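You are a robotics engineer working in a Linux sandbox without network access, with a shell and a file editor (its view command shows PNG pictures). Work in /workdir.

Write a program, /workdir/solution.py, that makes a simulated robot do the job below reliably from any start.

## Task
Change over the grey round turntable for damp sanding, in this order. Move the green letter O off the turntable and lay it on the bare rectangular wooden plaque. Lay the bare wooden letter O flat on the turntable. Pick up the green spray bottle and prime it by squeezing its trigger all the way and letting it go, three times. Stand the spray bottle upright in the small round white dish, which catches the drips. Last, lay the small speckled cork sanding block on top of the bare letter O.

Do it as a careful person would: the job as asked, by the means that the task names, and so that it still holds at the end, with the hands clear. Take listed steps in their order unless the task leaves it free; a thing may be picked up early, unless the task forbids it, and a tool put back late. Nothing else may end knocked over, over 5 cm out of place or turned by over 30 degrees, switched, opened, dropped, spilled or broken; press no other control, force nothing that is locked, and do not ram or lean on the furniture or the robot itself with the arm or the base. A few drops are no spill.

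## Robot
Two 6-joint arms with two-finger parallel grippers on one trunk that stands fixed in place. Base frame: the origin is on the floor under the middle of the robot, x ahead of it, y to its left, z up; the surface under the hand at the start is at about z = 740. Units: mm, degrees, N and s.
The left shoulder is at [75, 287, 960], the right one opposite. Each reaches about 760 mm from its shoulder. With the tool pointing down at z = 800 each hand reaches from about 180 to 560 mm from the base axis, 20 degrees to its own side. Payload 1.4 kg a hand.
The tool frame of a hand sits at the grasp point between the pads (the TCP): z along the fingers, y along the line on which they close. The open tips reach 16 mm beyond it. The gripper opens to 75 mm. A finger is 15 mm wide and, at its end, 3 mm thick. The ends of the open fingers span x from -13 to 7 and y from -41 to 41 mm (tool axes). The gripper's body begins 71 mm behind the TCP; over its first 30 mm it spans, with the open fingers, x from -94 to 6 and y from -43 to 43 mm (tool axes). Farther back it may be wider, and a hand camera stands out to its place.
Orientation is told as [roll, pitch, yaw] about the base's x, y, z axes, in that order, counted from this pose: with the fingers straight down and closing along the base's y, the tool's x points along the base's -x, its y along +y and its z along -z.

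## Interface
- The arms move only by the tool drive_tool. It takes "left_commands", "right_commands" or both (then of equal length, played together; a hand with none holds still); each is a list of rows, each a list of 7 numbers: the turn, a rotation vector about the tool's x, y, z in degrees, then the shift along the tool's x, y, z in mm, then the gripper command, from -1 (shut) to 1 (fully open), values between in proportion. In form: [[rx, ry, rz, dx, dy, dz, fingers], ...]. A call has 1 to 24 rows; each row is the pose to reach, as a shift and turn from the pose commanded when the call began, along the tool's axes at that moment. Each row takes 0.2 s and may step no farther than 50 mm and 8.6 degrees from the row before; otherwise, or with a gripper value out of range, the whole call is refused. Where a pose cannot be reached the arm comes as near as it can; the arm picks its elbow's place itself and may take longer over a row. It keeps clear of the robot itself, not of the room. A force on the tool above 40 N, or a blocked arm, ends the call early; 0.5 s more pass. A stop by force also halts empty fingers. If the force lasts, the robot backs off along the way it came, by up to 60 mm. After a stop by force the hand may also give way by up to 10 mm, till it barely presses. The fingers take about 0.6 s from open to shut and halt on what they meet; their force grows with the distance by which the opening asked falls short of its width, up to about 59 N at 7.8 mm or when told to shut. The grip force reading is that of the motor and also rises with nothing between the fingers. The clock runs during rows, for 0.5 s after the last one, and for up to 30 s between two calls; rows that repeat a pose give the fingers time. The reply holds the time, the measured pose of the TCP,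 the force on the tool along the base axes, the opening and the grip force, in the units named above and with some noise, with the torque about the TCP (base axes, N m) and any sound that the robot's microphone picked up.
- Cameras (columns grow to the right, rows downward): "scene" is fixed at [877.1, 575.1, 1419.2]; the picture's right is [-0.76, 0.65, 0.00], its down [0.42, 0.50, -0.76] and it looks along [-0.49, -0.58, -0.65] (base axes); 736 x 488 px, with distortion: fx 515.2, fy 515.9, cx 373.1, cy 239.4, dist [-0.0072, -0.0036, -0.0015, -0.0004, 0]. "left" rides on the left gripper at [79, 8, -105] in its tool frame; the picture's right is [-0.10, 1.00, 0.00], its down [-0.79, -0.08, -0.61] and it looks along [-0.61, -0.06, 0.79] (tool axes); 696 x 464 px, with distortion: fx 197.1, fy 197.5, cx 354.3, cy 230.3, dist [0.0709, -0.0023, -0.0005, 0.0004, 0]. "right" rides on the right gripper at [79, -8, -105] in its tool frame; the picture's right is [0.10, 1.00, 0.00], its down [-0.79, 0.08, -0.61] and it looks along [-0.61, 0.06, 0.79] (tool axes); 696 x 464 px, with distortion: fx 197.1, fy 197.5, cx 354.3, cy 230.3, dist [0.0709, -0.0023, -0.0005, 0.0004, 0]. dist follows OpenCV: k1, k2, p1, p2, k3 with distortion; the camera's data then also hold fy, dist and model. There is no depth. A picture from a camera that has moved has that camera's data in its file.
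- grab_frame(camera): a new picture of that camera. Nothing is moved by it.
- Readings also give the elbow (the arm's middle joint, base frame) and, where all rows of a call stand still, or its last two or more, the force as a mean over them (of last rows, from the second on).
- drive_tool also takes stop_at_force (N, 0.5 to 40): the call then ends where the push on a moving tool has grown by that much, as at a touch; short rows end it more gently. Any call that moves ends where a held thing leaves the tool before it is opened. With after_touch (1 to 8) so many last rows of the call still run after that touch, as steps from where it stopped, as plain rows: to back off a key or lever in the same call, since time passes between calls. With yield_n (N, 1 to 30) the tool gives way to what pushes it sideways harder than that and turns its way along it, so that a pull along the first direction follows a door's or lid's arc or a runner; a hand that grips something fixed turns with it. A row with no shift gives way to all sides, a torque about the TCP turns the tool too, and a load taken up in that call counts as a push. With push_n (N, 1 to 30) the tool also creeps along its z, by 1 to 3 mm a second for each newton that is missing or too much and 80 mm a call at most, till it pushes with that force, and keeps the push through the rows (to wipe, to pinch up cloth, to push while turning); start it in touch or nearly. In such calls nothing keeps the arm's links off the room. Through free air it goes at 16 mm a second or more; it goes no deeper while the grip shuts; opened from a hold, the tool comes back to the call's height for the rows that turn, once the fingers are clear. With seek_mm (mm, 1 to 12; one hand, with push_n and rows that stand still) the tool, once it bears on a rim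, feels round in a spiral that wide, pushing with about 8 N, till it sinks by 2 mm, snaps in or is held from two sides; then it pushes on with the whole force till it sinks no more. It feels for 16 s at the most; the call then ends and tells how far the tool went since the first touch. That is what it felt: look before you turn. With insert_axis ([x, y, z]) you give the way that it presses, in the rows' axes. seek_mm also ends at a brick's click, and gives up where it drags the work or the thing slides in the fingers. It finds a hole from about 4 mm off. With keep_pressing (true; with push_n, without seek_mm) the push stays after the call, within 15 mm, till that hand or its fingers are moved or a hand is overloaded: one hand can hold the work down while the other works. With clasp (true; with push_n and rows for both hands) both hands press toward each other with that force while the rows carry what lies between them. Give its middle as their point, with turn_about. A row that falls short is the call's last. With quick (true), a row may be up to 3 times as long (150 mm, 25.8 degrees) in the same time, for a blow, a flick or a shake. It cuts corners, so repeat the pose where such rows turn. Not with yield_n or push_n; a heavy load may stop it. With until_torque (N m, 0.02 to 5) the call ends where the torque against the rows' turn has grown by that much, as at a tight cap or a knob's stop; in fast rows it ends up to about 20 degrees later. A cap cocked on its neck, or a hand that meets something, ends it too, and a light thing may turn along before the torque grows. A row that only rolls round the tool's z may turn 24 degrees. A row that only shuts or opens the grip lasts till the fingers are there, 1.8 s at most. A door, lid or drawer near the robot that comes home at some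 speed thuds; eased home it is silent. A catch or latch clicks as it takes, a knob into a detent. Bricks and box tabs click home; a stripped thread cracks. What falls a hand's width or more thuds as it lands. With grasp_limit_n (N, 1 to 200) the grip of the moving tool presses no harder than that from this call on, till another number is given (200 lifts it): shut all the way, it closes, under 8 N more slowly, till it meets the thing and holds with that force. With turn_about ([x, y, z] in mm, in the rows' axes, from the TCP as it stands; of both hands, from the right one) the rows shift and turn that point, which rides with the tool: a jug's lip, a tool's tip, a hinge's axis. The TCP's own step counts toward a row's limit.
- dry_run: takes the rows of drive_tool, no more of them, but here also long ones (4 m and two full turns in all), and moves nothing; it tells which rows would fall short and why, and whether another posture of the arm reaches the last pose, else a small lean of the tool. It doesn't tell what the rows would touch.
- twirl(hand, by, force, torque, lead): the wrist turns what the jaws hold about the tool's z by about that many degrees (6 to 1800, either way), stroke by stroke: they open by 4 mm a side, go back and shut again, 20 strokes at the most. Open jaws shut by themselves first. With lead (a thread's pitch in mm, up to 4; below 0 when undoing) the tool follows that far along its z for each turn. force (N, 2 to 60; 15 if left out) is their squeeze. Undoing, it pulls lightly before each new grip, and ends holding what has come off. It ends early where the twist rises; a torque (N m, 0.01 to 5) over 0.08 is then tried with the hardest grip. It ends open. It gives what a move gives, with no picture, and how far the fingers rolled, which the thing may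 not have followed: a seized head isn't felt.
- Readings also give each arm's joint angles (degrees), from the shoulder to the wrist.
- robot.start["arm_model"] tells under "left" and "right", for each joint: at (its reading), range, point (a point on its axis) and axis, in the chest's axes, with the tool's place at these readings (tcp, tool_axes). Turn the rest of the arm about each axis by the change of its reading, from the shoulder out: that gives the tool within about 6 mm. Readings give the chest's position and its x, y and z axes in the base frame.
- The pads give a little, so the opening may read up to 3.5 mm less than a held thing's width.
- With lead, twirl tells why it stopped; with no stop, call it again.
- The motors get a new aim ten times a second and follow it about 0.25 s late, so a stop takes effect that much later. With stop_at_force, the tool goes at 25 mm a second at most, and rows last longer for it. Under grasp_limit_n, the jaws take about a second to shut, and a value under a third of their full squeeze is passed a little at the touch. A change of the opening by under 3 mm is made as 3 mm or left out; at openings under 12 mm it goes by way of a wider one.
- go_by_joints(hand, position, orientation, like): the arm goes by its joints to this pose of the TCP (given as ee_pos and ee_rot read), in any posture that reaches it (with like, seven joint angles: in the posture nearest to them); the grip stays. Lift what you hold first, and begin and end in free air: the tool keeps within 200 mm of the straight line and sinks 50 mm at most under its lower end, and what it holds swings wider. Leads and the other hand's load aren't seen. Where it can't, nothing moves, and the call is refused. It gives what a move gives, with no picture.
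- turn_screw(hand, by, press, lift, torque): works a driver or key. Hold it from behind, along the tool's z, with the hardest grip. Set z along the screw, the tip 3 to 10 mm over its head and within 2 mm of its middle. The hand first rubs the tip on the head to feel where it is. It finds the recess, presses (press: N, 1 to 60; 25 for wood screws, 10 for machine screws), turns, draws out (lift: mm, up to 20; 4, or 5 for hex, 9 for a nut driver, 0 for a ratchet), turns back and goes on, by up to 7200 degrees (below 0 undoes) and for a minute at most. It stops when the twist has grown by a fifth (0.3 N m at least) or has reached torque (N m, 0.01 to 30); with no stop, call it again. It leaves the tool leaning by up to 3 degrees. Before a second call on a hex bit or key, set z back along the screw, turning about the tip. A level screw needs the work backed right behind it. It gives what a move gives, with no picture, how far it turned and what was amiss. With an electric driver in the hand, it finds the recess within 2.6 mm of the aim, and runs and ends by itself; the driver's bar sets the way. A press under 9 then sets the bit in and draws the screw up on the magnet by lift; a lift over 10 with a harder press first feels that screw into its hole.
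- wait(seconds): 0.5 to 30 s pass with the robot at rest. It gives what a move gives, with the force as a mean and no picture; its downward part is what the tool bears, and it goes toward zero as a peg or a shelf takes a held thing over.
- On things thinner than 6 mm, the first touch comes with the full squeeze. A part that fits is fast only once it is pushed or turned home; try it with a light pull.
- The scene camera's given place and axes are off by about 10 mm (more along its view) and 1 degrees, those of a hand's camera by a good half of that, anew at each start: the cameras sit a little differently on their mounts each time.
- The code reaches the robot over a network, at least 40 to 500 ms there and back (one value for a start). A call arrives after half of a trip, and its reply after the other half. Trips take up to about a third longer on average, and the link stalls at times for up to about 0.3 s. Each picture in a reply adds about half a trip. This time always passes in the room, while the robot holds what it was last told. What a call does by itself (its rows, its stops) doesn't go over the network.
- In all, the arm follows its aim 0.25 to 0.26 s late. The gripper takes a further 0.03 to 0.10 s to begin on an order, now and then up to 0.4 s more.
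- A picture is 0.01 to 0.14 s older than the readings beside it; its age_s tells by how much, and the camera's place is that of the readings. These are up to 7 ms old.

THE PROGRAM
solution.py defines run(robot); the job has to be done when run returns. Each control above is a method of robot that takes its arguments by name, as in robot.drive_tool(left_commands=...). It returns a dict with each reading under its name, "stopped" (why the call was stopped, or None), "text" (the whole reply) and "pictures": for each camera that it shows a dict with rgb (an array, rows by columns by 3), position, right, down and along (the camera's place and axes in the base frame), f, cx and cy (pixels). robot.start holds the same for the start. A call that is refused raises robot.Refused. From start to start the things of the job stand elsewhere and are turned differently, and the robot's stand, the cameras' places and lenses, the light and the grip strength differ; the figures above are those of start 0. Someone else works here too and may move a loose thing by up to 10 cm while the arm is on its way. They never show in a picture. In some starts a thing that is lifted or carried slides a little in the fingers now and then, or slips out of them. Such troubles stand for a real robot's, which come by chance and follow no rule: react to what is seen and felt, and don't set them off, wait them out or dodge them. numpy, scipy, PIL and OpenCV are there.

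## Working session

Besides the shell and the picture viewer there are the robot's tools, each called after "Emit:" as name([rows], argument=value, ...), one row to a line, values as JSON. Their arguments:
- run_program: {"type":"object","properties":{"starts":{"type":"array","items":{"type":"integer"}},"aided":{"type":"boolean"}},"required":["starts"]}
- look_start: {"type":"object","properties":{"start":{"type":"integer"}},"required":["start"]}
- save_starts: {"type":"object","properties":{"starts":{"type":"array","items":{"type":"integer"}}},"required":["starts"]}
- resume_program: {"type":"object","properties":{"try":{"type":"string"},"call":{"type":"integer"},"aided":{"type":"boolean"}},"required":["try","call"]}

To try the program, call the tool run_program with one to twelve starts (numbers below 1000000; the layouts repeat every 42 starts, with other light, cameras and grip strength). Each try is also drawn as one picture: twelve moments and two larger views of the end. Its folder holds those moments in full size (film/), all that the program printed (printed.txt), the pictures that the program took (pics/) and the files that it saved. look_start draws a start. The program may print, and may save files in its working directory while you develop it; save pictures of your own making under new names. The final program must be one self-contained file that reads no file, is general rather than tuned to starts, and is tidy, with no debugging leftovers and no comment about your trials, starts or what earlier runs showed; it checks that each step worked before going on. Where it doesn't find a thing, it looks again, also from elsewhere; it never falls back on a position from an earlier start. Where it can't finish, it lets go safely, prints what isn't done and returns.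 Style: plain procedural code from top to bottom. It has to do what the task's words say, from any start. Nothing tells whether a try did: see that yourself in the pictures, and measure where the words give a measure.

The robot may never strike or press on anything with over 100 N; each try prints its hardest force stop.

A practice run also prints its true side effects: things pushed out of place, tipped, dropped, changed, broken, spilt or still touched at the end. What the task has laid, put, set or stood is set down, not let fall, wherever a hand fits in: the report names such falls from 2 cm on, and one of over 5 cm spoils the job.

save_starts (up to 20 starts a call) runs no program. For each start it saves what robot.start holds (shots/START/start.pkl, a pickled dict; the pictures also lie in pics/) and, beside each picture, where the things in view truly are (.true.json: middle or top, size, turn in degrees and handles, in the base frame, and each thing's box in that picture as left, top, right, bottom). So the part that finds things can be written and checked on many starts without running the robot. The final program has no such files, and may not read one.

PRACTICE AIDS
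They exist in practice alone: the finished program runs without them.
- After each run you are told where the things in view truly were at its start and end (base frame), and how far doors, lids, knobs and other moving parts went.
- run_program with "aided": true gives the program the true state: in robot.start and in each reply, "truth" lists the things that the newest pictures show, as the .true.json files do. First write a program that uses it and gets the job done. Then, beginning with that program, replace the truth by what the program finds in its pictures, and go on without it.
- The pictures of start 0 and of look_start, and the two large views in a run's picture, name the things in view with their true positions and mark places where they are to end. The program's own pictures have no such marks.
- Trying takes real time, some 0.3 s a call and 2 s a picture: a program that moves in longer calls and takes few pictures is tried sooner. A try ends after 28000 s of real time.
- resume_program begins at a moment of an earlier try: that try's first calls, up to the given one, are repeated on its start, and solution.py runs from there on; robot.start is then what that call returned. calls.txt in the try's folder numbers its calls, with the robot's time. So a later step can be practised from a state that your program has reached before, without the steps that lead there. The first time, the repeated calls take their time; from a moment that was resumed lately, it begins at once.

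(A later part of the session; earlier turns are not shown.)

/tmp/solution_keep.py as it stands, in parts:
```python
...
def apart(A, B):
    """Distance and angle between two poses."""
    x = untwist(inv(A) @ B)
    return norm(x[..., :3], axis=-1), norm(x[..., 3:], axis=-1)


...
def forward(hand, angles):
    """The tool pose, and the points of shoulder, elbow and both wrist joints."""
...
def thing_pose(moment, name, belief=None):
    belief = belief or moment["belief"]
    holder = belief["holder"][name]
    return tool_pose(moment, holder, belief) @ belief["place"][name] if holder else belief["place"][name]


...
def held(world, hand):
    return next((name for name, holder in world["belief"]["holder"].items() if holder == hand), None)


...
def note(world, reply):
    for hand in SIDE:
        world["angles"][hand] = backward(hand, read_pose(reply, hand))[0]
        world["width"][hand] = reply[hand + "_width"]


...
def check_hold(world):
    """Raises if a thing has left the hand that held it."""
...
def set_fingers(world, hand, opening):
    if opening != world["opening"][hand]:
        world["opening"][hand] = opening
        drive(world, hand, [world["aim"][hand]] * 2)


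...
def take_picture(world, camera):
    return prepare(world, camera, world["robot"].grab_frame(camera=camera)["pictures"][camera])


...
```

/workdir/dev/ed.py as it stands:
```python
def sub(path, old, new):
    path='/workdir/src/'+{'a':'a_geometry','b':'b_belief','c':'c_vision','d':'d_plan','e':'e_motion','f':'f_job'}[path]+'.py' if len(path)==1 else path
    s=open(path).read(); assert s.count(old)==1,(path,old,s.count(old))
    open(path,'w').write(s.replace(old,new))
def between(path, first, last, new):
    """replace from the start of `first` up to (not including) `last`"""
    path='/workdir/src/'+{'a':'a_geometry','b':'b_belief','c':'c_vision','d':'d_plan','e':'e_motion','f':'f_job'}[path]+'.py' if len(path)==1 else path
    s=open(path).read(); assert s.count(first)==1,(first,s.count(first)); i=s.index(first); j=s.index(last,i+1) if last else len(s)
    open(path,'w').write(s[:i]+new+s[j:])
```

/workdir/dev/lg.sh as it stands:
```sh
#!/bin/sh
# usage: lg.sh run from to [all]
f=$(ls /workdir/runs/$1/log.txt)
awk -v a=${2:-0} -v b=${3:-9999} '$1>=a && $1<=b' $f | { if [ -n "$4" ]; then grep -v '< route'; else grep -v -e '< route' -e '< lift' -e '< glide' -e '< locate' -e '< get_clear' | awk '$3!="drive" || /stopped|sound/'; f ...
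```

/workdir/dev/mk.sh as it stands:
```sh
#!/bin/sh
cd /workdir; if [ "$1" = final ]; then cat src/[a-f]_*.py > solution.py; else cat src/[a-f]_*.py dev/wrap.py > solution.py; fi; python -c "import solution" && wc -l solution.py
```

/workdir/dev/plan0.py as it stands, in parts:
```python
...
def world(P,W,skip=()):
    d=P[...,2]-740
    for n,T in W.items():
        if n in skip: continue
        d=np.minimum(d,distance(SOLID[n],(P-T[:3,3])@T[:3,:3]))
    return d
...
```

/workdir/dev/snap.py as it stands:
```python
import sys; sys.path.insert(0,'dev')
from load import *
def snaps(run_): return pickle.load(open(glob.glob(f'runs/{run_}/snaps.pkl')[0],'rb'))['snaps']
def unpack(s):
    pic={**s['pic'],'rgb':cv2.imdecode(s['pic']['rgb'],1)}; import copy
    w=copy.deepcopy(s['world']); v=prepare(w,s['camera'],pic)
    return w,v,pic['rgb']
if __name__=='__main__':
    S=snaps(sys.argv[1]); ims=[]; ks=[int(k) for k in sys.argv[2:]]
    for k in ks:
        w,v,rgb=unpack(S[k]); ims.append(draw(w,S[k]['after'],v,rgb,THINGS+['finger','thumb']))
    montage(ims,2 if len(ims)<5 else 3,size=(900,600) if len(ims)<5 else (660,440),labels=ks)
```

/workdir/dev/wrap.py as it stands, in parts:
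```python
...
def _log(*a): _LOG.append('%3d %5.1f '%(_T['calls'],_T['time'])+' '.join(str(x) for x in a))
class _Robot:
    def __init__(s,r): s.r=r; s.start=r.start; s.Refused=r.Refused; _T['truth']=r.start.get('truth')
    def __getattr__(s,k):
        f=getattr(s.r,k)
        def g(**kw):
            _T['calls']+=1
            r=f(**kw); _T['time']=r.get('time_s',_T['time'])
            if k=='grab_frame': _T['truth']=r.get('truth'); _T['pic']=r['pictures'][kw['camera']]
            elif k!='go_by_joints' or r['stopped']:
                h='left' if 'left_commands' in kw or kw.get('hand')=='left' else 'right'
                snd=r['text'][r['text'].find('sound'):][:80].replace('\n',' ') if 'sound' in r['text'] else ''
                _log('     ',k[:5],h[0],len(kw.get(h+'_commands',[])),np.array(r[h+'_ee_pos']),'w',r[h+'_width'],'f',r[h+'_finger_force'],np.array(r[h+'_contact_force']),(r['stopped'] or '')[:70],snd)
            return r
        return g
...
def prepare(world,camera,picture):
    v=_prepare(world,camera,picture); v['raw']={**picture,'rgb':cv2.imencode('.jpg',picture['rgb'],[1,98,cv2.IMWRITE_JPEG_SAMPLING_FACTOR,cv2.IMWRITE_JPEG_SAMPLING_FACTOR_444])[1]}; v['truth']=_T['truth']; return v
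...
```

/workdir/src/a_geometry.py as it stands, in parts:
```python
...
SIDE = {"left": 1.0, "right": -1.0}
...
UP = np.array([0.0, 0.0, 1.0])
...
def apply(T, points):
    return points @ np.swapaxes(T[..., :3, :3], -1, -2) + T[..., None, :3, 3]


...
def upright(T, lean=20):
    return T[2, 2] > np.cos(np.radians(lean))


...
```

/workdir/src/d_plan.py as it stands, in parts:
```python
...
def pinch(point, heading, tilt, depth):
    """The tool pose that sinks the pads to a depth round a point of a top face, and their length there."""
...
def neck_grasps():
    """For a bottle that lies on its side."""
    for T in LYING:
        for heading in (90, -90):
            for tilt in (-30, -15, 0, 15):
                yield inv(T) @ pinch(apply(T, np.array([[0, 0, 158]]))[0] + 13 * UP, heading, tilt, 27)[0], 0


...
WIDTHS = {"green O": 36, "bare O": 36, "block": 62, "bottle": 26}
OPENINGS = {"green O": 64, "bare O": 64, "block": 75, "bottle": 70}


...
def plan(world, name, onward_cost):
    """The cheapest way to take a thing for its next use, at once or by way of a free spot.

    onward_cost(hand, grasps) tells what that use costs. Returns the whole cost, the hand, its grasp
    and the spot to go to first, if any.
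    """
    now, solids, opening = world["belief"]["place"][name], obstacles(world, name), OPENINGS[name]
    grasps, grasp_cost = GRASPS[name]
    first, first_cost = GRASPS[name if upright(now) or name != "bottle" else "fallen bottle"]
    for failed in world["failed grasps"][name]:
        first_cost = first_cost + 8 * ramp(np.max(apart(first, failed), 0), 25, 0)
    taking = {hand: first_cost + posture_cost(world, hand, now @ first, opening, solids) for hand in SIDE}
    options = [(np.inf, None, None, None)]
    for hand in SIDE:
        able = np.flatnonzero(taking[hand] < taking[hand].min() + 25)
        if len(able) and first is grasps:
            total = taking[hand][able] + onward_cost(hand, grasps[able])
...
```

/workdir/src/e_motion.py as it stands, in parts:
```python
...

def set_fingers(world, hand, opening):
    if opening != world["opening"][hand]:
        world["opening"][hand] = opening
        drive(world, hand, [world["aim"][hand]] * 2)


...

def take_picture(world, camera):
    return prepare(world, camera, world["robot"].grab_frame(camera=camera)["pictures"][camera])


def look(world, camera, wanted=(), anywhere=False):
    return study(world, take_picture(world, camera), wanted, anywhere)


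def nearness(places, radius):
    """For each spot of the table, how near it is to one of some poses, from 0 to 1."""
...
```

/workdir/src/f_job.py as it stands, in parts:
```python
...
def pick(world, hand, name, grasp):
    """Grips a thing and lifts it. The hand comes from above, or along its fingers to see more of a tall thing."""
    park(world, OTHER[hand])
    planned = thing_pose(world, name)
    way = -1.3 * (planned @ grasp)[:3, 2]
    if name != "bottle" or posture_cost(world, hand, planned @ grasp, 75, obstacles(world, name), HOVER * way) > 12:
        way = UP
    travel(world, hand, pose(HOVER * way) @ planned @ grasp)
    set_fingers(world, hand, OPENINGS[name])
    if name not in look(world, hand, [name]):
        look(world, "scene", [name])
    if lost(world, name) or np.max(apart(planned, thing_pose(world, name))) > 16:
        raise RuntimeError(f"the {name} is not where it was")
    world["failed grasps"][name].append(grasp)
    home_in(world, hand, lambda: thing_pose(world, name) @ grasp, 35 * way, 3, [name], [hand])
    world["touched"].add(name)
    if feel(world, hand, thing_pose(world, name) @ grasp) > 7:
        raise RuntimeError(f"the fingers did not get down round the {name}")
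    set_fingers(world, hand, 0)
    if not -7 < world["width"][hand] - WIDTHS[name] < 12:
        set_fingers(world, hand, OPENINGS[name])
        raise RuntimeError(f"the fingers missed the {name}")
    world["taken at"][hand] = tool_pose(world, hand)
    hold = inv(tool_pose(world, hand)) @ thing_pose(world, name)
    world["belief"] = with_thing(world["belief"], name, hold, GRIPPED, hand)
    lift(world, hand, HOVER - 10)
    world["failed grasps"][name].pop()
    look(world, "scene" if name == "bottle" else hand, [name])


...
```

```bash
cd /workdir; cat > /tmp/q.py <<'E'
import sys,re; sys.path.insert(0,'dev')
from snap import *
import os
allm=[]
for run_ in sorted(glob.glob('runs/02[15]_*')):
    D=pickle.load(open(run_+'/snaps.pkl','rb')); S=D['snaps']; J=D['joints']
    out=[]
    for k,s in enumerate(S):
        if s['camera']=='scene': continue
        js=[j for j in J if j[1]==s['camera'] and j[0]==s['call']-1]
        if not js: continue
        j=js[-1]; d=apart(forward(j[1],j[3])[0],forward(j[1],s['world']['angles'][j[1]])[0])[0]
        allm.append(d)
        if d>1.5: out.append('#%d %s %.1f'%(k,j[-1],d))
    print(os.path.basename(run_),out)
print(np.percentile(allm,[50,75,90,95,99]),len(allm))
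E
python /tmp/q.py; python - <<'E'
import pickle
s=pickle.load(open('/workdir/shots/0/start.pkl','rb')); print(s.keys())
E
grep -rn "grab_frame" dev/explore*.py | head
```

```text
021_start10 ['#2 travel 305.1', '#8 travel 336.5', '#11 travel 59.6', '#13 travel 345.5', '#25 glide 2.1', '#30 travel 1.5', '#46 glide 1.7']
021_start24 ['#2 travel 336.8', '#8 travel 329.4', '#11 travel 59.5', '#13 travel 361.9']
021_start29 ['#2 travel 322.5', '#13 travel 1.6', '#36 glide 1.7', '#44 glide 2.0', '#45 lift 1.8', '#48 glide 1.6', '#77 glide 1.5']
021_start31 ['#2 travel 305.0', '#5 travel 1.5', '#8 travel 319.9', '#11 travel 71.7', '#13 travel 341.4', '#19 glide 1.9', '#24 glide 1.8', '#35 glide 1.7', '#36 lift 1.7', '#37 travel 2.0', '#41 glide 1.8', '#55 glide 1.6', '#70 glide 1.5']
021_start5 ['#2 travel 310.4', '#7 travel 1.7', '#9 travel 1.6', '#16 travel 338.5', '#19 travel 350.1', '#21 travel 354.3', '#22 travel 465.0', '#28 travel 71.0', '#44 travel 1.8', '#46 glide 1.7']
021_start7 ['#2 travel 224.6', '#8 travel 338.0', '#11 travel 270.4', '#13 travel 314.7', '#37 glide 3.0']
021_start8 ['#2 travel 386.0', '#3 travel 1.6', '#8 travel 339.8', '#11 travel 438.2', '#13 travel 399.0', '#19 lift 1.5', '#22 glide 1.6', '#37 glide 2.3']
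021_start9 ['#2 travel 327.3', '#8 travel 335.5', '#11 travel 71.6', '#13 travel 313.6', '#26 glide 1.5', '#27 lift 1.8', '#44 glide 1.5']
025_start11 ['#2 travel 304.6', '#8 travel 334.1', '#11 travel 359.7', '#13 travel 383.6']
025_start17 ['#2 travel 303.4', '#15 travel 2.0']
025_start18 ['#2 travel 322.0', '#3 travel 1.5', '#11 travel 335.5', '#14 travel 423.7', '#16 travel 319.2', '#20 travel 309.8', '#44 glide 2.0', '#57 glide 1.6']
025_start20 ['#2 travel 317.2', '#7 travel 341.8', '#10 travel 427.8', '#12 travel 320.3']
025_start21 ['#2 travel 299.5', '#7 travel 1.5', '#22 glide 2.0', '#23 lift 2.2', '#24 travel 2.7', '#34 travel 2.4', '#36 glide 2.2', '#37 glide 2.3', '#45 travel 2.1', '#61 travel 1.6', '#63 glide 2.2', '#64 glide 1.8']
025_start22 ['#2 travel 307.8', '#8 travel 337.5', '#11 travel 353.2', '#13 travel 387.4']
025_start23 ['#2 travel 329.2', '#5 travel 1.6', '#8 travel 334.6', '#11 travel 397.8', '#13 travel 382.1', '#26 glide 1.6', '#28 travel 1.7', '#31 glide 1.8', '#52 glide 2.4', '#74 glide 2.2']
025_start25 ['#2 travel 329.7', '#7 travel 236.2', '#10 travel 417.7', '#12 travel 314.7']
025_start26 ['#8 travel 336.0', '#11 travel 308.4', '#13 travel 584.0', '#18 glide 1.9', '#27 glide 1.9', '#28 lift 1.7', '#29 travel 1.6', '#32 glide 1.5', '#36 glide 1.8', '#53 glide 1.6', '#57 glide 1.6']
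025_start27 ['#2 travel 343.6', '#8 travel 337.1', '#11 travel 64.3', '#13 travel 346.4', '#18 glide 1.5', '#20 travel 1.5']
025_start30 ['#2 travel 329.8', '#8 travel 344.4', '#11 travel 77.1', '#13 travel 538.2', '#36 glide 1.9']
025_start6 ['#2 travel 320.2', '#10 travel 316.8', '#13 travel 330.3', '#15 travel 311.2', '#16 travel 450.9', '#33 travel 6.8', '#59 travel 9.9']
[  0.7   1.4 303.5 336.5 422.6] 620
dict_keys(['stopped', 'text', 'time_s', 'left_ee_pos', 'left_ee_rot', 'left_contact_force', 'left_ft_torque', 'left_width', 'left_finger_force', 'left_joint angles', 'left_elbow', 'right_ee_pos', 'right_ee_rot', 'right_contact_force', 'right_ft_torque', 'right_width', 'right_finger_force', 'right_joint angles', 'right_elbow', 'chest position', 'chest axes', 'pictures', 'arm_model'])
dev/explore1.py:5:        g = robot.grab_frame(camera=c)
dev/explore2.py:5:        g = robot.grab_frame(camera=c)
dev/explore3.py:38:    for c in ('left', 'right', 'scene'): robot.grab_frame(camera=c)
```

```bash
cd /workdir; cat > solution.py <<'E'
import numpy as np
def run(robot):
    print(robot.start['time_s'], robot.start['right_ee_pos'], robot.start['right_joint angles'])
    for k in range(8):
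        r=robot.grab_frame(camera='right')
        if not k: print(list(r))
        print(r.get('time_s'), r.get('right_ee_pos'), r.get('right_joint angles'), np.round(r['pictures']['right']['position'],1))
    for k in range(6):
        r=robot.wait(seconds=0.5+0.13*k); print(r['time_s'], r['right_ee_pos'], r['right_joint angles'])
E
```

```text
(no output)
```

Emit:
resume_program(try="025_start6", call=180)

```text
start 6: the program ran to its end; ended at 374 s after 14 calls; force stops 0; side effects: sanding block is still touched; picture: runs/026_start6/film.png
truly, at the start (base frame, mm): ring letter middle [678.0, -59.0, 813.0], turned -116.0 degrees; bare plaque middle [627.0, 120.0, 749.0], turned 6.0 degrees; bare oh letter middle [491.0, -260.0, 755.0], turned -157.0 degrees; banding wheel top top [690.0, -40.0, 798.0], turned -90.0 degrees; water mister middle [335.0, 61.0, 852.0], turned 87.0 degrees; small spray bottle trigger middle [333.0, 31.0, 920.0], turned to -0.0 degrees (shut 0.0, open 20.0); mixing dish middle [346.0, 192.0, 754.0], turned -104.0 degrees; sanding block middle [482.0, -34.0, 755.0], turned -154.0 degrees; bare aitch letter middle [640.0, 285.0, 755.0], turned -93.0 degrees
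truly, at the end (base frame, mm): ring letter middle [631.0, 125.0, 773.0], turned -84.0 degrees; bare plaque middle [629.0, 119.0, 749.0], turned 6.0 degrees; bare oh letter middle [663.0, -54.0, 813.0], turned -84.0 degrees; banding wheel top top [690.0, -40.0, 798.0], turned -94.0 degrees; water mister middle [360.0, 185.0, 861.0], turned 158.0 degrees; small spray bottle trigger middle [391.0, 170.0, 927.0], turned to -0.0 degrees (shut 0.0, open 20.0); mixing dish middle [349.0, 191.0, 754.0], turned -104.0 degrees; sanding block middle [659.0, -54.0, 898.0], turned -165.0 degrees; banding wheel head middle [690.0, -40.0, 792.0], turned to -4.1 degrees (shut 0.0, open 360.0); banding wheel middle [690.0, -40.0, 762.0], turned -90.0 degrees; plain mint letter middle [905.0, -30.0, 755.0], turned -10.0 degrees; clay daisy middle [918.0, 90.0, 747.0], turned -40.0 degrees; bare aitch letter middle [640.0, 285.0, 755.0], turned -93.0 degrees; clay daisy middle [918.0, 135.0, 747.0], turned -65.0 degrees; clay daisy middle [962.0, 90.0, 746.0], turned 35.0 degrees; daisy tray middle [940.0, 135.0, 747.0], turned -90.0 degrees
truly, parts that move: small spray bottle trigger turns from 0 (shut) to 20 (open) degrees: -0 at the start, -0 to 20 on the way, -0 at the end; banding wheel head turns from 0 (shut) to 360 (open) degrees: -0 at the start, -4.2 to 0.3 on the way, -4.1 at the end
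361.3 [645.1, -66.6, 893.9] [22.6, 56.6, 0.0, 49.3, 29.4, 95.1, 7.0]
['stopped', 'text', 'taken', 'pictures']
None None None [ 525.1 -104.5  918. ]
None None None [ 522.9 -105.2  915.4]
None None None [ 522.9 -105.2  915.4]
None None None [ 522.9 -105.2  915.4]
None None None [ 522.9 -105.2  915.3]
None None None [ 522.9 -105.3  915.3]
None None None [ 522.9 -105.3  915.3]
None None None [ 522.9 -105.3  915.2]
365.6 [647.6, -66.2, 897.5] [22.6, 56.7, 0.0, 48.7, 29.5, 95.2, 7.1]
367.0 [647.6, -66.2, 897.4] [22.6, 56.7, 0.0, 48.7, 29.5, 95.1, 7.1]
368.5 [647.5, -66.3, 897.2] [22.6, 56.7, 0.0, 48.7, 29.5, 95.1, 7.1]
370.2 [647.5, -66.3, 897.0] [22.6, 56.7, 0.0, 48.7, 29.5, 95.1, 7.1]
372.1 [647.3, -66.3, 896.9] [22.6, 56.7, 0.0, 48.7, 29.5, 95.1, 7.0]
374.0 [647.2, -66.3, 896.8] [22.6, 56.7, 0.0, 48.8, 29.5, 95.1, 7.0]
```

```bash
cd /workdir; python - <<'E'
import sys; sys.path.insert(0,'dev')
from ed import *
sub('e','''def take_picture(world, camera):
    return prepare(''','''def take_picture(world, camera):
    """A view from a camera, once the arms have stopped swinging."""
    for _ in range(4):
        before = dict(world["angles"])
        note(world, world["robot"].wait(seconds=0.5))
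        if max(np.abs(world["angles"][hand] - before[hand]).max() for hand in SIDE) < 0.35:
            break
    check_hold(world)
    return prepare(''')
sub('d','''                yield inv(T) @ pinch(apply(T, np.array([[0, 0, 158]]))[0] + 13 * UP, heading, tilt, 27)[0], 0''',
'''                yield inv(T) @ pinch(apply(T, np.array([[0, 0, 149]]))[0] + 13 * UP, heading, tilt, 21)[0], 0''')
sub('d','''OPENINGS = {"green O": 64, "bare O": 64, "block": 75, "bottle": 70}
''','''OPENINGS = {"green O": 64, "bare O": 64, "block": 75, "bottle": 70, "fallen bottle": 48}


def kind(world, name):
    """The key to the grasps that suit a thing as it lies."""
    return "fallen bottle" if name == "bottle" and not upright(thing_pose(world, name)) else name
''')
sub('d','''GRASPS[name if upright(now) or name != "bottle" else "fallen bottle"]''','GRASPS[kind(world, name)]')
sub('f','''    planned = thing_pose(world, name)
''','''    planned, opening = thing_pose(world, name), OPENINGS[kind(world, name)]
''')
sub('f','''    set_fingers(world, hand, OPENINGS[name])
    if name not in''','''    set_fingers(world, hand, opening)
    if name not in''')
sub('f','''        set_fingers(world, hand, OPENINGS[name])
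        raise''','''        set_fingers(world, hand, opening)
        raise''')
s=open('dev/wrap.py').read()
s=s.replace('''            _T['calls']+=1
            r=f(**kw);''','''            _T['calls']+=1
            r=_slip(s.r,f,k,kw) or f(**kw);''')
s=s.replace("elif k!='go_by_joints' or r['stopped']:","elif k=='drive_tool' or r['stopped']:")
s=s.replace('''class _Robot:''','''_SLIPS=[]
def _slip(robot,f,k,kw):
    w=_T.get('world')
    if not _SLIPS or not w or k!='drive_tool': return
    h='left' if 'left_commands' in kw else 'right'; n=held(w,h); rows=kw[h+'_commands']
    fr=sys._getframe(); names=[]
    while fr: names.append(fr.f_code.co_name); fr=fr.f_back
    if 'rng' not in _T:
        _T['rng']=np.random.default_rng(int(abs(sum(robot.start['left_ee_pos']))*10)); _T['when']={x:_T['rng'].choice(['lift','travel']) for x in _SLIPS}
    if n in _SLIPS and _T['when'][n] in names and len(rows)>5:
        _SLIPS.remove(n); m=int(_T['rng'].integers(len(rows)//3,len(rows)))
        f(**{h+'_commands':rows[:m]}); f(**{h+'_commands':[[0]*6+[min(1,w['width'][h]/37.5-1+0.25)]]*2}); r=f(**{h+'_commands':[[0]*6+[-1]]*2}); _T['calls']+=2
        _log('!! FORCED DROP',n,_T['when'][n],m,len(rows))
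        return {**r,'stopped':'the held thing left the tool'}
class _Robot:''')
open('dev/wrap.py','w').write(s)
E
sed -n 40,75p src/a_geometry.py; dev/mk.sh; sed -i "s/^_SLIPS=\[\]/_SLIPS=['green O','bare O','block']/" solution.py
```

```text
def apply(T, points):
    return points @ np.swapaxes(T[..., :3, :3], -1, -2) + T[..., None, :3, 3]


def apart(A, B):
    """Distance and angle between two poses."""
    x = untwist(inv(A) @ B)
    return norm(x[..., :3], axis=-1), norm(x[..., 3:], axis=-1)


def raised(T, height):
    return pose(height * UP) @ T


def pointing(position, heading, tilt, roll=0):
    """A tool pose whose fingers lean from straight down towards a heading."""
    return pose(position, turn("ZY", np.stack(np.broadcast_arrays(heading, -tilt), -1)) @ DOWN @ turn("z", roll))


def level(T, height):
    """A pose stood upright at a height, with its heading kept."""
    return pose([*T[:2, 3], height], turn("z", np.degrees(np.arctan2(T[1, 0], T[0, 0]))))


def upright(T, lean=20):
    return T[2, 2] > np.cos(np.radians(lean))


def unit(vectors):
    return vectors / norm(vectors, axis=-1, keepdims=True)


def ramp(value, zero, one):
    return np.clip((value - zero) / (one - zero), 0, 1)
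1884 solution.py
```

Emit:
run_program(starts=[32,33,35,38,39,40], aided=true)

```text
start 32: the program ran to its end; ended at 532 s after 315 calls; force stops 0; side effects: none; picture: runs/027_start32/film.png
truly, at the start (base frame, mm): ring letter middle [571.0, 364.0, 813.0], turned 33.0 degrees; bare plaque middle [627.0, 510.0, 749.0], turned -177.0 degrees; bare oh letter middle [493.0, 82.0, 755.0], turned 91.0 degrees; banding wheel top top [590.0, 360.0, 798.0], turned -90.0 degrees; water mister middle [251.0, 450.0, 852.0], turned -129.0 degrees; small spray bottle trigger middle [271.0, 473.0, 920.0], turned to -0.0 degrees (shut 0.0, open 20.0); mixing dish middle [280.0, 601.0, 754.0], turned -76.0 degrees; sanding block middle [262.0, 282.0, 755.0], turned 48.0 degrees; stencilled tee letter middle [465.0, -51.0, 755.0], turned -90.0 degrees; banding wheel head middle [590.0, 360.0, 792.0], turned to -0.0 degrees (shut 0.0, open 360.0); mosaic letter middle [468.0, -177.0, 755.0], turned -90.0 degrees; banding wheel middle [590.0, 360.0, 762.0], turned -90.0 degrees; bare aitch letter middle [540.0, 685.0, 755.0], turned -93.0 degrees
truly, at the end (base frame, mm): ring letter middle [631.0, 529.0, 773.0], turned 84.0 degrees; bare plaque middle [628.0, 510.0, 749.0], turned -177.0 degrees; bare oh letter middle [588.0, 361.0, 813.0], turned 100.0 degrees; banding wheel top top [590.0, 360.0, 798.0], turned -92.0 degrees; water mister middle [290.0, 596.0, 861.0], turned -176.0 degrees; small spray bottle trigger middle [322.0, 593.0, 929.0], turned to -0.0 degrees (shut 0.0, open 20.0); mixing dish middle [281.0, 601.0, 754.0], turned -77.0 degrees; sanding block middle [579.0, 356.0, 844.0], turned -109.0 degrees; stencilled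 serif letter middle [363.0, -343.0, 755.0], turned -90.0 degrees; daisy letter middle [488.0, -476.0, 758.0], turned -90.0 degrees; flowered mug middle [561.0, -645.0, 791.0], turned -154.0 degrees; patterned dish middle [302.0, -814.0, 750.0], turned 166.0 degrees; tub lid middle [554.0, -340.0, 789.0], turned -144.0 degrees
truly, parts that move: small spray bottle trigger turns from 0 (shut) to 20 (open) degrees: -0 at the start, -0 to 20 on the way, -0 at the end; banding wheel head turns from 0 (shut) to 360 (open) degrees: -0 at the start, -2.2 to -0 on the way, -2.2 at the end
Trouble: the green O slipped out of the left hand
Trouble: the bare O slipped out of the left hand
Trouble: the left arm the held thing left the tool
The turntable is changed over.

start 33: the program ran to its end; ended at 434 s after 260 calls; force stops 0; side effects: none; picture: runs/027_start33/film.png
truly, at the start (base frame, mm): ring letter middle [538.0, 332.0, 813.0], turned 43.0 degrees; bare plaque middle [510.0, 501.0, 749.0], turned -7.0 degrees; bare oh letter middle [368.0, 83.0, 755.0], turned 11.0 degrees; banding wheel top top [540.0, 310.0, 798.0], turned -90.0 degrees; water mister middle [202.0, 466.0, 852.0], turned 1.0 degrees; small spray bottle trigger middle [171.0, 465.0, 920.0], turned to -0.0 degrees (shut 0.0, open 20.0); mixing dish middle [286.0, 662.0, 754.0], turned 137.0 degrees; sanding block middle [328.0, 283.0, 755.0], turned -162.0 degrees; mosaic letter middle [418.0, -227.0, 755.0], turned -90.0 degrees; tub lid middle [504.0, -389.0, 789.0], turned -144.0 degrees; stencilled serif letter middle [313.0, -393.0, 755.0], turned -90.0 degrees; filler tub middle [504.0, -389.0, 765.0], turned -144.0 degrees; stencilled tee letter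 middle [415.0, -101.0, 755.0], turned -90.0 degrees; daisy letter middle [438.0, -526.0, 758.0], turned -90.0 degrees; jar lid middle [667.0, -216.0, 819.0], turned -155.0 degrees; jar lid middle [628.0, -467.0, 805.0], turned -97.0 degrees
truly, at the end (base frame, mm): ring letter middle [508.0, 500.0, 773.0], turned 83.0 degrees; bare plaque middle [510.0, 501.0, 749.0], turned -6.0 degrees; bare oh letter middle [540.0, 310.0, 813.0], turned 66.0 degrees; water mister middle [284.0, 653.0, 861.0], turned 29.0 degrees; small spray bottle trigger middle [260.0, 635.0, 930.0], turned to -0.0 degrees (shut 0.0, open 20.0); mixing dish middle [286.0, 662.0, 754.0], turned 137.0 degrees; sanding block middle [540.0, 310.0, 844.0], turned 156.0 degrees; stencilled serif letter middle [313.0, -393.0, 755.0], turned -90.0 degrees; daisy letter middle [438.0, -526.0, 758.0], turned -90.0 degrees; tub lid middle [504.0, -389.0, 789.0], turned -144.0 degrees; bare aitch letter middle [490.0, 635.0, 755.0], turned -93.0 degrees; filler tub middle [504.0, -389.0, 765.0], turned -144.0 degrees; flowered mug middle [511.0, -695.0, 791.0], turned -154.0 degrees; mosaic letter middle [418.0, -227.0, 755.0], turned -90.0 degrees; banding wheel head middle [540.0, 310.0, 792.0], turned to -6.2 degrees (shut 0.0, open 360.0)
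truly, parts that move: small spray bottle trigger turns from 0 (shut) to 20 (open) degrees: -0 at the start, -0 to 20 on the way, -0 at the end; banding wheel head turns from 0 (shut) to 360 (open) degrees: -0 at the start, -6.4 to 0.2 on the way, -6.2 at the end
Trouble: the left arm the held thing left the tool
Trouble: the bare O slipped out of the left hand
Trouble: the block slipped out of the left hand
The turntable is changed over.

start 35: the program ran to its end; ended at 465 s after 268 calls; force stops 0; side effects: none; picture: runs/027_start35/film.png
truly, at the start (base frame, mm): ring letter middle [617.0, 11.0, 813.0], turned 93.0 degrees; bare plaque middle [602.0, 169.0, 749.0], turned 5.0 degrees; bare oh letter middle [578.0, -240.0, 755.0], turned 29.0 degrees; banding wheel top top [640.0, 10.0, 798.0], turned -90.0 degrees; water mister middle [295.0, 70.0, 852.0], turned -24.0 degrees; small spray bottle trigger middle [267.0, 83.0, 920.0], turned to -0.0 degrees (shut 0.0, open 20.0); mixing dish middle [404.0, 292.0, 754.0], turned 18.0 degrees; sanding block middle [320.0, -106.0, 755.0], turned 117.0 degrees; banding wheel head middle [640.0, 10.0, 792.0], turned to -0.0 degrees (shut 0.0, open 360.0); banding wheel middle [640.0, 10.0, 762.0], turned -90.0 degrees; bare aitch letter middle [590.0, 335.0, 755.0], turned -93.0 degrees
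truly, at the end (base frame, mm): ring letter middle [605.0, 181.0, 773.0], turned 95.0 degrees; bare plaque middle [603.0, 169.0, 749.0], turned 5.0 degrees; bare oh letter middle [640.0, 10.0, 813.0], turned 122.0 degrees; water mister middle [396.0, 289.0, 861.0], turned 2.0 degrees; mixing dish middle [404.0, 292.0, 754.0], turned 18.0 degrees; sanding block middle [640.0, 9.0, 844.0], turned -168.0 degrees; stencilled serif letter middle [413.0, -693.0, 755.0], turned -90.0 degrees; mosaic letter middle [518.0, -527.0, 755.0], turned -90.0 degrees; stencilled tee letter middle [515.0, -401.0, 755.0], turned -90.0 degrees; bare ell letter middle [590.0, 478.0, 755.0], turned -90.0 degrees
truly, parts that move: small spray bottle trigger turns from 0 (shut) to 20 (open) degrees: -0 at the start, -0 to 20 on the way, -0 at the end; banding wheel head turns from 0 (shut) to 360 (open) degrees: -0 at the start, -0.1 to 0.6 on the way, 0.3 at the end; glue gun trigger turns from 0 (shut) to 22 (open) degrees: -0 at the start, -0 to -0 on the way, -0 at the end
Trouble: the left arm the held thing left the tool
Trouble: the bare O slipped out of the right hand
Trouble: the block slipped out of the left hand
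The turntable is changed over.

start 38: the program ran to its end; ended at 843 s after 431 calls; force stops 0; side effects: sanding block was dropped, not set down; sanding block was let fall 10 cm into its place; picture: runs/027_start38/film.png
truly, at the start (base frame, mm): ring letter middle [573.0, -228.0, 813.0], turned 49.0 degrees; bare plaque middle [695.0, -90.0, 749.0], turned -28.0 degrees; bare oh letter middle [345.0, -204.0, 755.0], turned 112.0 degrees; banding wheel top top [601.0, -233.0, 798.0], turned -135.0 degrees; water mister middle [414.0, 78.0, 852.0], turned -23.0 degrees; small spray bottle trigger middle [385.0, 90.0, 920.0], turned to -0.0 degrees (shut 0.0, open 20.0); mixing dish middle [575.0, 94.0, 754.0], turned 117.0 degrees; sanding block middle [433.0, -93.0, 755.0], turned 132.0 degrees; stencilled tee letter middle [222.0, -436.0, 755.0], turned -135.0 degrees; mosaic letter middle [135.0, -527.0, 755.0], turned -135.0 degrees; jar lid middle [319.0, -695.0, 819.0], turned 160.0 degrees; sage paint jar middle [319.0, -695.0, 782.0], turned 160.0 degrees; tub lid middle [81.0, -703.0, 789.0], turned 171.0 degrees; filler tub middle [81.0, -703.0, 765.0], turned 171.0 degrees; grey paintbrush middle [457.0, -603.0, 746.0], turned -57.0 degrees; crumpled glove middle [423.0, -719.0, 746.0]
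truly, at the end (base frame, mm): ring letter middle [692.0, -74.0, 773.0], turned 81.0 degrees; bare plaque middle [696.0, -90.0, 749.0], turned -29.0 degrees; bare oh letter middle [608.0, -230.0, 813.0], turned -13.0 degrees; banding wheel top top [601.0, -233.0, 798.0], turned -138.0 degrees; water mister middle [566.0, 94.0, 862.0], turned -13.0 degrees; small spray bottle trigger middle [536.0, 100.0, 929.0], turned to -0.0 degrees (shut 0.0, open 20.0); mixing dish middle [575.0, 94.0, 754.0], turned 117.0 degrees; sanding block middle [396.0, -11.0, 755.0], turned -60.0 degrees; stencilled tee letter middle [222.0, -436.0, 755.0], turned -135.0 degrees; jar lid middle [319.0, -695.0, 819.0], turned 160.0 degrees; mosaic letter middle [135.0, -527.0, 755.0], turned -135.0 degrees; sage paint jar middle [319.0, -695.0, 782.0], turned 160.0 degrees; tub lid middle [81.0, -703.0, 789.0], turned 171.0 degrees; filler tub middle [81.0, -703.0, 765.0], turned 171.0 degrees; grey paintbrush middle [457.0, -603.0, 746.0], turned -57.0 degrees; crumpled glove middle [423.0, -719.0, 746.0]
truly, parts that move: small spray bottle trigger turns from 0 (shut) to 20 (open) degrees: -0 at the start, -0 to 20 on the way, -0 at the end; banding wheel head turns from 0 (shut) to 360 (open) degrees: -0 at the start, -3.1 to 2.2 on the way, -3.1 at the end
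Trouble: the green O slipped out of the right hand
Trouble: the bare O is not where it was
Trouble: the right arm the held thing left the tool
Trouble: the block slipped out of the right hand
Trouble: lost sight of the block
Trouble: no grasp of the block will do
Trouble: no grasp of the block will do
Trouble: no grasp of the block will do
Trouble: no grasp of the block will do
Trouble: no grasp of the block will do
Not done: lay the block on the bare O; check that all of it holds

start 39: the program ran to its end; ended at 474 s after 249 calls; force stops 0; side effects: stock o was dropped, not set down; letter o was dropped, not set down; ring letter was let fall 5 cm into its place; bare oh letter was let fall 6 cm into its place; picture: runs/027_start39/film.png
truly, at the start (base frame, mm): ring letter middle [570.0, 328.0, 813.0], turned -171.0 degrees; bare plaque middle [560.0, 510.0, 749.0], turned 0.0 degrees; bare oh letter middle [561.0, 91.0, 755.0], turned -108.0 degrees; banding wheel top top [590.0, 310.0, 798.0], turned -90.0 degrees; water mister middle [425.0, 335.0, 852.0], turned 176.0 degrees; small spray bottle trigger middle [455.0, 334.0, 920.0], turned to -0.0 degrees (shut 0.0, open 20.0); mixing dish middle [344.0, 523.0, 754.0], turned 163.0 degrees; sanding block middle [291.0, 321.0, 755.0], turned 172.0 degrees; stencilled tee letter middle [465.0, -101.0, 755.0], turned -90.0 degrees; banding wheel head middle [590.0, 310.0, 792.0], turned to -0.0 degrees (shut 0.0, open 360.0); banding wheel middle [590.0, 310.0, 762.0], turned -90.0 degrees; mosaic letter middle [468.0, -227.0, 755.0], turned -90.0 degrees; bare aitch letter middle [540.0, 635.0, 755.0], turned -93.0 degrees
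truly, at the end (base frame, mm): ring letter middle [569.0, 482.0, 773.0], turned -104.0 degrees; bare plaque middle [560.0, 510.0, 749.0], turned 0.0 degrees; bare oh letter middle [585.0, 286.0, 813.0], turned -89.0 degrees; banding wheel top top [590.0, 310.0, 798.0], turned -90.0 degrees; water mister middle [350.0, 515.0, 861.0], turned 168.0 degrees; small spray bottle trigger middle [377.0, 503.0, 930.0], turned to -0.0 degrees (shut 0.0, open 20.0); mixing dish middle [344.0, 523.0, 754.0], turned 163.0 degrees; sanding block middle [581.0, 284.0, 844.0], turned 61.0 degrees; stencilled serif letter middle [363.0, -393.0, 755.0], turned -90.0 degrees; daisy letter middle [488.0, -526.0, 758.0], turned -90.0 degrees; tub lid middle [554.0, -390.0, 789.0], turned -144.0 degrees; bare aitch letter middle [540.0, 635.0, 755.0], turned -93.0 degrees; filler tub middle [554.0, -390.0, 765.0], turned -144.0 degrees
truly, parts that move: small spray bottle trigger turns from 0 (shut) to 20 (open) degrees: -0 at the start, -0 to 20 on the way, -0 at the end; banding wheel head turns from 0 (shut) to 360 (open) degrees: -0 at the start, -0.1 to 0.4 on the way, 0.2 at the end
Trouble: the green O slipped out of the left hand
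Trouble: the bare O is not where it was
Trouble: the bare O slipped out of the left hand
Trouble: the left arm the held thing left the tool
The turntable is changed over.

start 40: the program ran to its end; ended at 467 s after 219 calls; force stops 0; side effects: stock o was dropped, not set down; sanding block was dropped, not set down; bare oh letter was let fall 6 cm into its place; sanding block was let fall 11 cm into its place; picture: runs/027_start40/film.png
truly, at the start (base frame, mm): ring letter middle [502.0, 321.0, 813.0], turned 2.0 degrees; bare plaque middle [604.0, 499.0, 749.0], turned 8.0 degrees; bare oh letter middle [446.0, 51.0, 755.0], turned 64.0 degrees; banding wheel top top [540.0, 310.0, 798.0], turned -90.0 degrees; water mister middle [256.0, 402.0, 852.0], turned -167.0 degrees; small spray bottle trigger middle [286.0, 409.0, 920.0], turned to -0.0 degrees (shut 0.0, open 20.0); mixing dish middle [184.0, 646.0, 754.0], turned 179.0 degrees; sanding block middle [304.0, 215.0, 755.0], turned 86.0 degrees; stencilled tee letter middle [415.0, -101.0, 755.0], turned -90.0 degrees; banding wheel head middle [540.0, 310.0, 792.0], turned to -0.0 degrees (shut 0.0, open 360.0); bare aitch letter middle [490.0, 635.0, 755.0], turned -93.0 degrees; banding wheel middle [540.0, 310.0, 762.0], turned -90.0 degrees; mosaic letter middle [418.0, -227.0, 755.0], turned -90.0 degrees; filler crumb middle [269.0, -348.0, 741.0], turned -90.0 degrees
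truly, at the end (base frame, mm): ring letter middle [604.0, 498.0, 773.0], turned -81.0 degrees; bare plaque middle [605.0, 499.0, 749.0], turned 8.0 degrees; bare oh letter middle [542.0, 273.0, 813.0], turned 88.0 degrees; banding wheel top top [540.0, 310.0, 798.0], turned -90.0 degrees; water mister middle [194.0, 647.0, 861.0], turned -161.0 degrees; small spray bottle trigger middle [224.0, 656.0, 929.0], turned to -0.0 degrees (shut 0.0, open 20.0); mixing dish middle [184.0, 646.0, 754.0], turned 179.0 degrees; sanding block middle [426.0, 226.0, 755.0], turned 127.0 degrees; stencilled serif letter middle [313.0, -393.0, 755.0], turned -90.0 degrees; daisy letter middle [438.0, -526.0, 758.0], turned -90.0 degrees; tub lid middle [504.0, -389.0, 789.0], turned -144.0 degrees; bare aitch letter middle [490.0, 635.0, 755.0], turned -93.0 degrees; filler tub middle [504.0, -389.0, 765.0], turned -144.0 degrees; flowered mug middle [511.0, -695.0, 791.0], turned -154.0 degrees; banding wheel head middle [540.0, 310.0, 792.0], turned to -0.0 degrees (shut 0.0, open 360.0); mosaic letter middle [418.0, -227.0, 755.0], turned -90.0 degrees
truly, parts that move: small spray bottle trigger turns from 0 (shut) to 20 (open) degrees: -0 at the start, -0 to 20 on the way, -0 at the end; banding wheel head turns from 0 (shut) to 360 (open) degrees: -0 at the start, -0 to 0.1 on the way, -0 at the end
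Trouble: the green O slipped out of the left hand
Trouble: the bare O slipped out of the left hand
Trouble: the block slipped out of the left hand
Trouble: no grasp of the block will do
Trouble: no grasp of the block will do
Trouble: no grasp of the block will do
Trouble: no grasp of the block will do
Trouble: no grasp of the block will do
Trouble: no grasp of the block will do
Not done: lay the block on the bare O; check that all of it holds
```

```bash
cd /workdir; for r in 027_start40 027_start38; do n=$(grep "FORCED DROP block" runs/$r/log.txt | awk '{print $1}'); W=150 dev/lg.sh $r $n 999 | grep -v travel | head -22; done
```

```text
205 433.7 !! set_down RuntimeError(the block slipped out of the left hand)
207 435.0 look#58 scene bar blo | tur gre bot bar dis pla blo | (-2,2,0)
207 435.0 < plan [block] cost inf None False spot False
209 439.7 look#59 scene bar blo | tur gre bot bar dis pla blo | (-2,1,0)
209 439.7 < plan [block] cost inf None False spot False
211 444.5 look#60 scene bar blo | tur gre bot bar dis pla blo | (-2,1,0)
211 444.5 < plan [block] cost inf None False spot False
213 449.4 look#61 scene bar blo | tur gre bot bar dis pla blo | (-2,1,0)
213 449.4 < plan [block] cost inf None False spot False
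215 453.2 look#62 scene bar blo | tur gre bot bar dis pla blo | (-2,1,0)
215 453.2 < plan [block] cost inf None False spot False
217 457.3 look#63 scene bar blo | tur gre bot bar dis pla blo | (-2,1,0)
217 457.3 < plan [block] cost inf None False spot False
283 533.7 !! set_down RuntimeError(the block slipped out of the right hand)
285 535.0 look#90 scene bar blo? | tur gre bot bar dis pla | (2,0,0) blo(111,-126,0 t180/0) bot(0,3,0 t1/1)
290 543.7 look#91 right blo? | tur gre bot bar pla | (2,0,0) blo(111,-126,0 t180/0)
296 556.6 look#92 left blo? | tur gre bot bar dis pla | (2,1,0) blo(111,-127,0 t180/0)
303 574.2 look#93 scene blo? | tur gre bot bar dis pla | (2,1,0) blo(111,-127,0 t180/0)
307 583.4 look#94 right blo? | tur gre bot bar pla | (2,1,0) blo(111,-127,0 t180/0) tur(2,-0,3)
311 590.5 look#95 right blo? | tur gre bot bar pla | (2,1,0) blo(111,-127,0 t180/0) tur(2,-0,3)
315 599.4 look#96 scene blo? | tur gre bot bar dis pla | (2,1,0) blo(111,-127,0 t180/0)
319 608.2 look#97 left blo? | tur gre bot bar dis pla | (2,1,0) blo(111,-127,0 t180/0)
323 615.3 look#98 right blo? | tur gre bar | (2,1,0) blo(111,-127,0 t180/0) tur(2,-0,3)
329 627.2 look#99 scene blo? | tur gre bot bar dis pla | (2,1,0) blo(111,-127,0 t180/0) tur(1,-0,3)
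329 627.2 !! locate RuntimeError(lost sight of the block)
331 630.6 look#100 scene bar blo? | tur gre bot bar dis pla | (2,1,0) blo(111,-127,0 t180/0)
335 638.9 look#101 right blo? | tur gre bot bar dis pla | (2,1,0) blo(111,-127,0 t180/0) tur(1,0,3)
339 645.7 look#102 right blo? | tur gre bot bar dis pla | (2,1,0) blo(111,-127,0 t180/0) tur(2,0,3)
343 653.9 look#103 scene blo? | tur gre bot bar dis pla | (2,1,0) blo(111,-127,0 t180/0) tur(1,0,3)
348 664.5 look#104 left blo? | tur gre bot bar dis pla | (2,1,0) blo(111,-127,0 t180/0) tur(1,-0,3)
352 671.8 look#105 left blo? | tur gre bot bar dis pla | (2,1,0) blo(111,-127,0 t180/0) tur(2,0,3)
357 683.1 look#106 scene blo? | tur gre bot bar dis pla | (2,1,0) blo(111,-127,0 t180/0) tur(1,0,3)
361 693.0 look#107 right blo | tur gre bot bar pla blo | JUMP [blo] (2,1,0) blo(370,77,0 t180/0) tur(2,-1,3)
361 693.0 < plan [block] cost inf None False spot False
363 697.8 look#108 scene bar blo? | tur gre bot bar dis pla | (2,1,0) blo(370,77,0 t180/0) tur(1,-0,3)
```

```bash
cd /workdir; python dev/snap.py 027_start38 90 91 92 93 107 101; cp /tmp/a.png /tmp/b.png; python dev/snap.py 027_start40 58 57; python - <<'E'
import cv2,numpy as np
a=cv2.imread('/tmp/b.png'); b=cv2.imread('/tmp/a.png'); b=cv2.resize(b,(a.shape[1],int(b.shape[0]*a.shape[1]/b.shape[1]))); cv2.imwrite('/tmp/a.png',np.vstack([a,b]))
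E
cat dev/t10.py
```

```text
import sys; sys.path.insert(0,'dev')
from snap import *
def world_at(run_,k):
    D=pickle.load(open(f'runs/{run_}/snaps.pkl','rb')); s=D['snaps'][k]; w={**s['world'],**D['maps'],'belief':s['after'],'dice':np.random.default_rng(0)}
    return w
if __name__=='__main__':
  for run_,k,name,target in [('011_start6',28,'bare O','turntable'),('011_start6',30,'bare O','turntable'),('011_start2',21,'green O','plaque'),('011_start0',45,'bottle','dish')]:
    w=world_at(run_,k); hand=w['belief']['holder'][name]; g=inv(w['belief']['place'][name]); ends=goals(w,name,target,5)
    print(run_,k,'tool in thing',g[:3,3],'tilt %.0f'%np.degrees(np.arccos(-g[2,2])),len(ends[0]))
    for d in (-8,-4,0,4,8):
        g2=g@pose([0,0,0],turn('y',d)); c=laying_cost(w,hand,name,g2[None],ends)[0]
        T=ends[0]@g2; q,m=readings_for(w['belief'],hand,T); _,m2=readings_for(w['belief'],hand,raised(T,60)); ok=np.minimum(m,m2)>2
        kn=arm_gaps(w,hand,q,OPENINGS[name]-10,obstacles(w,name))[0]
        print('  ',d,'tilt %.0f'%np.degrees(np.arccos(-g2[2,2])),'cost %.1f'%c.min(),'reach',ok.sum(),'best margin %.0f'%np.minimum(m,m2).max(),'gap',kn[ok].min(1).max(initial=-99).round(1), kn[ok][kn[ok].min(1).argmax()].argmin() if ok.any() else '')
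```

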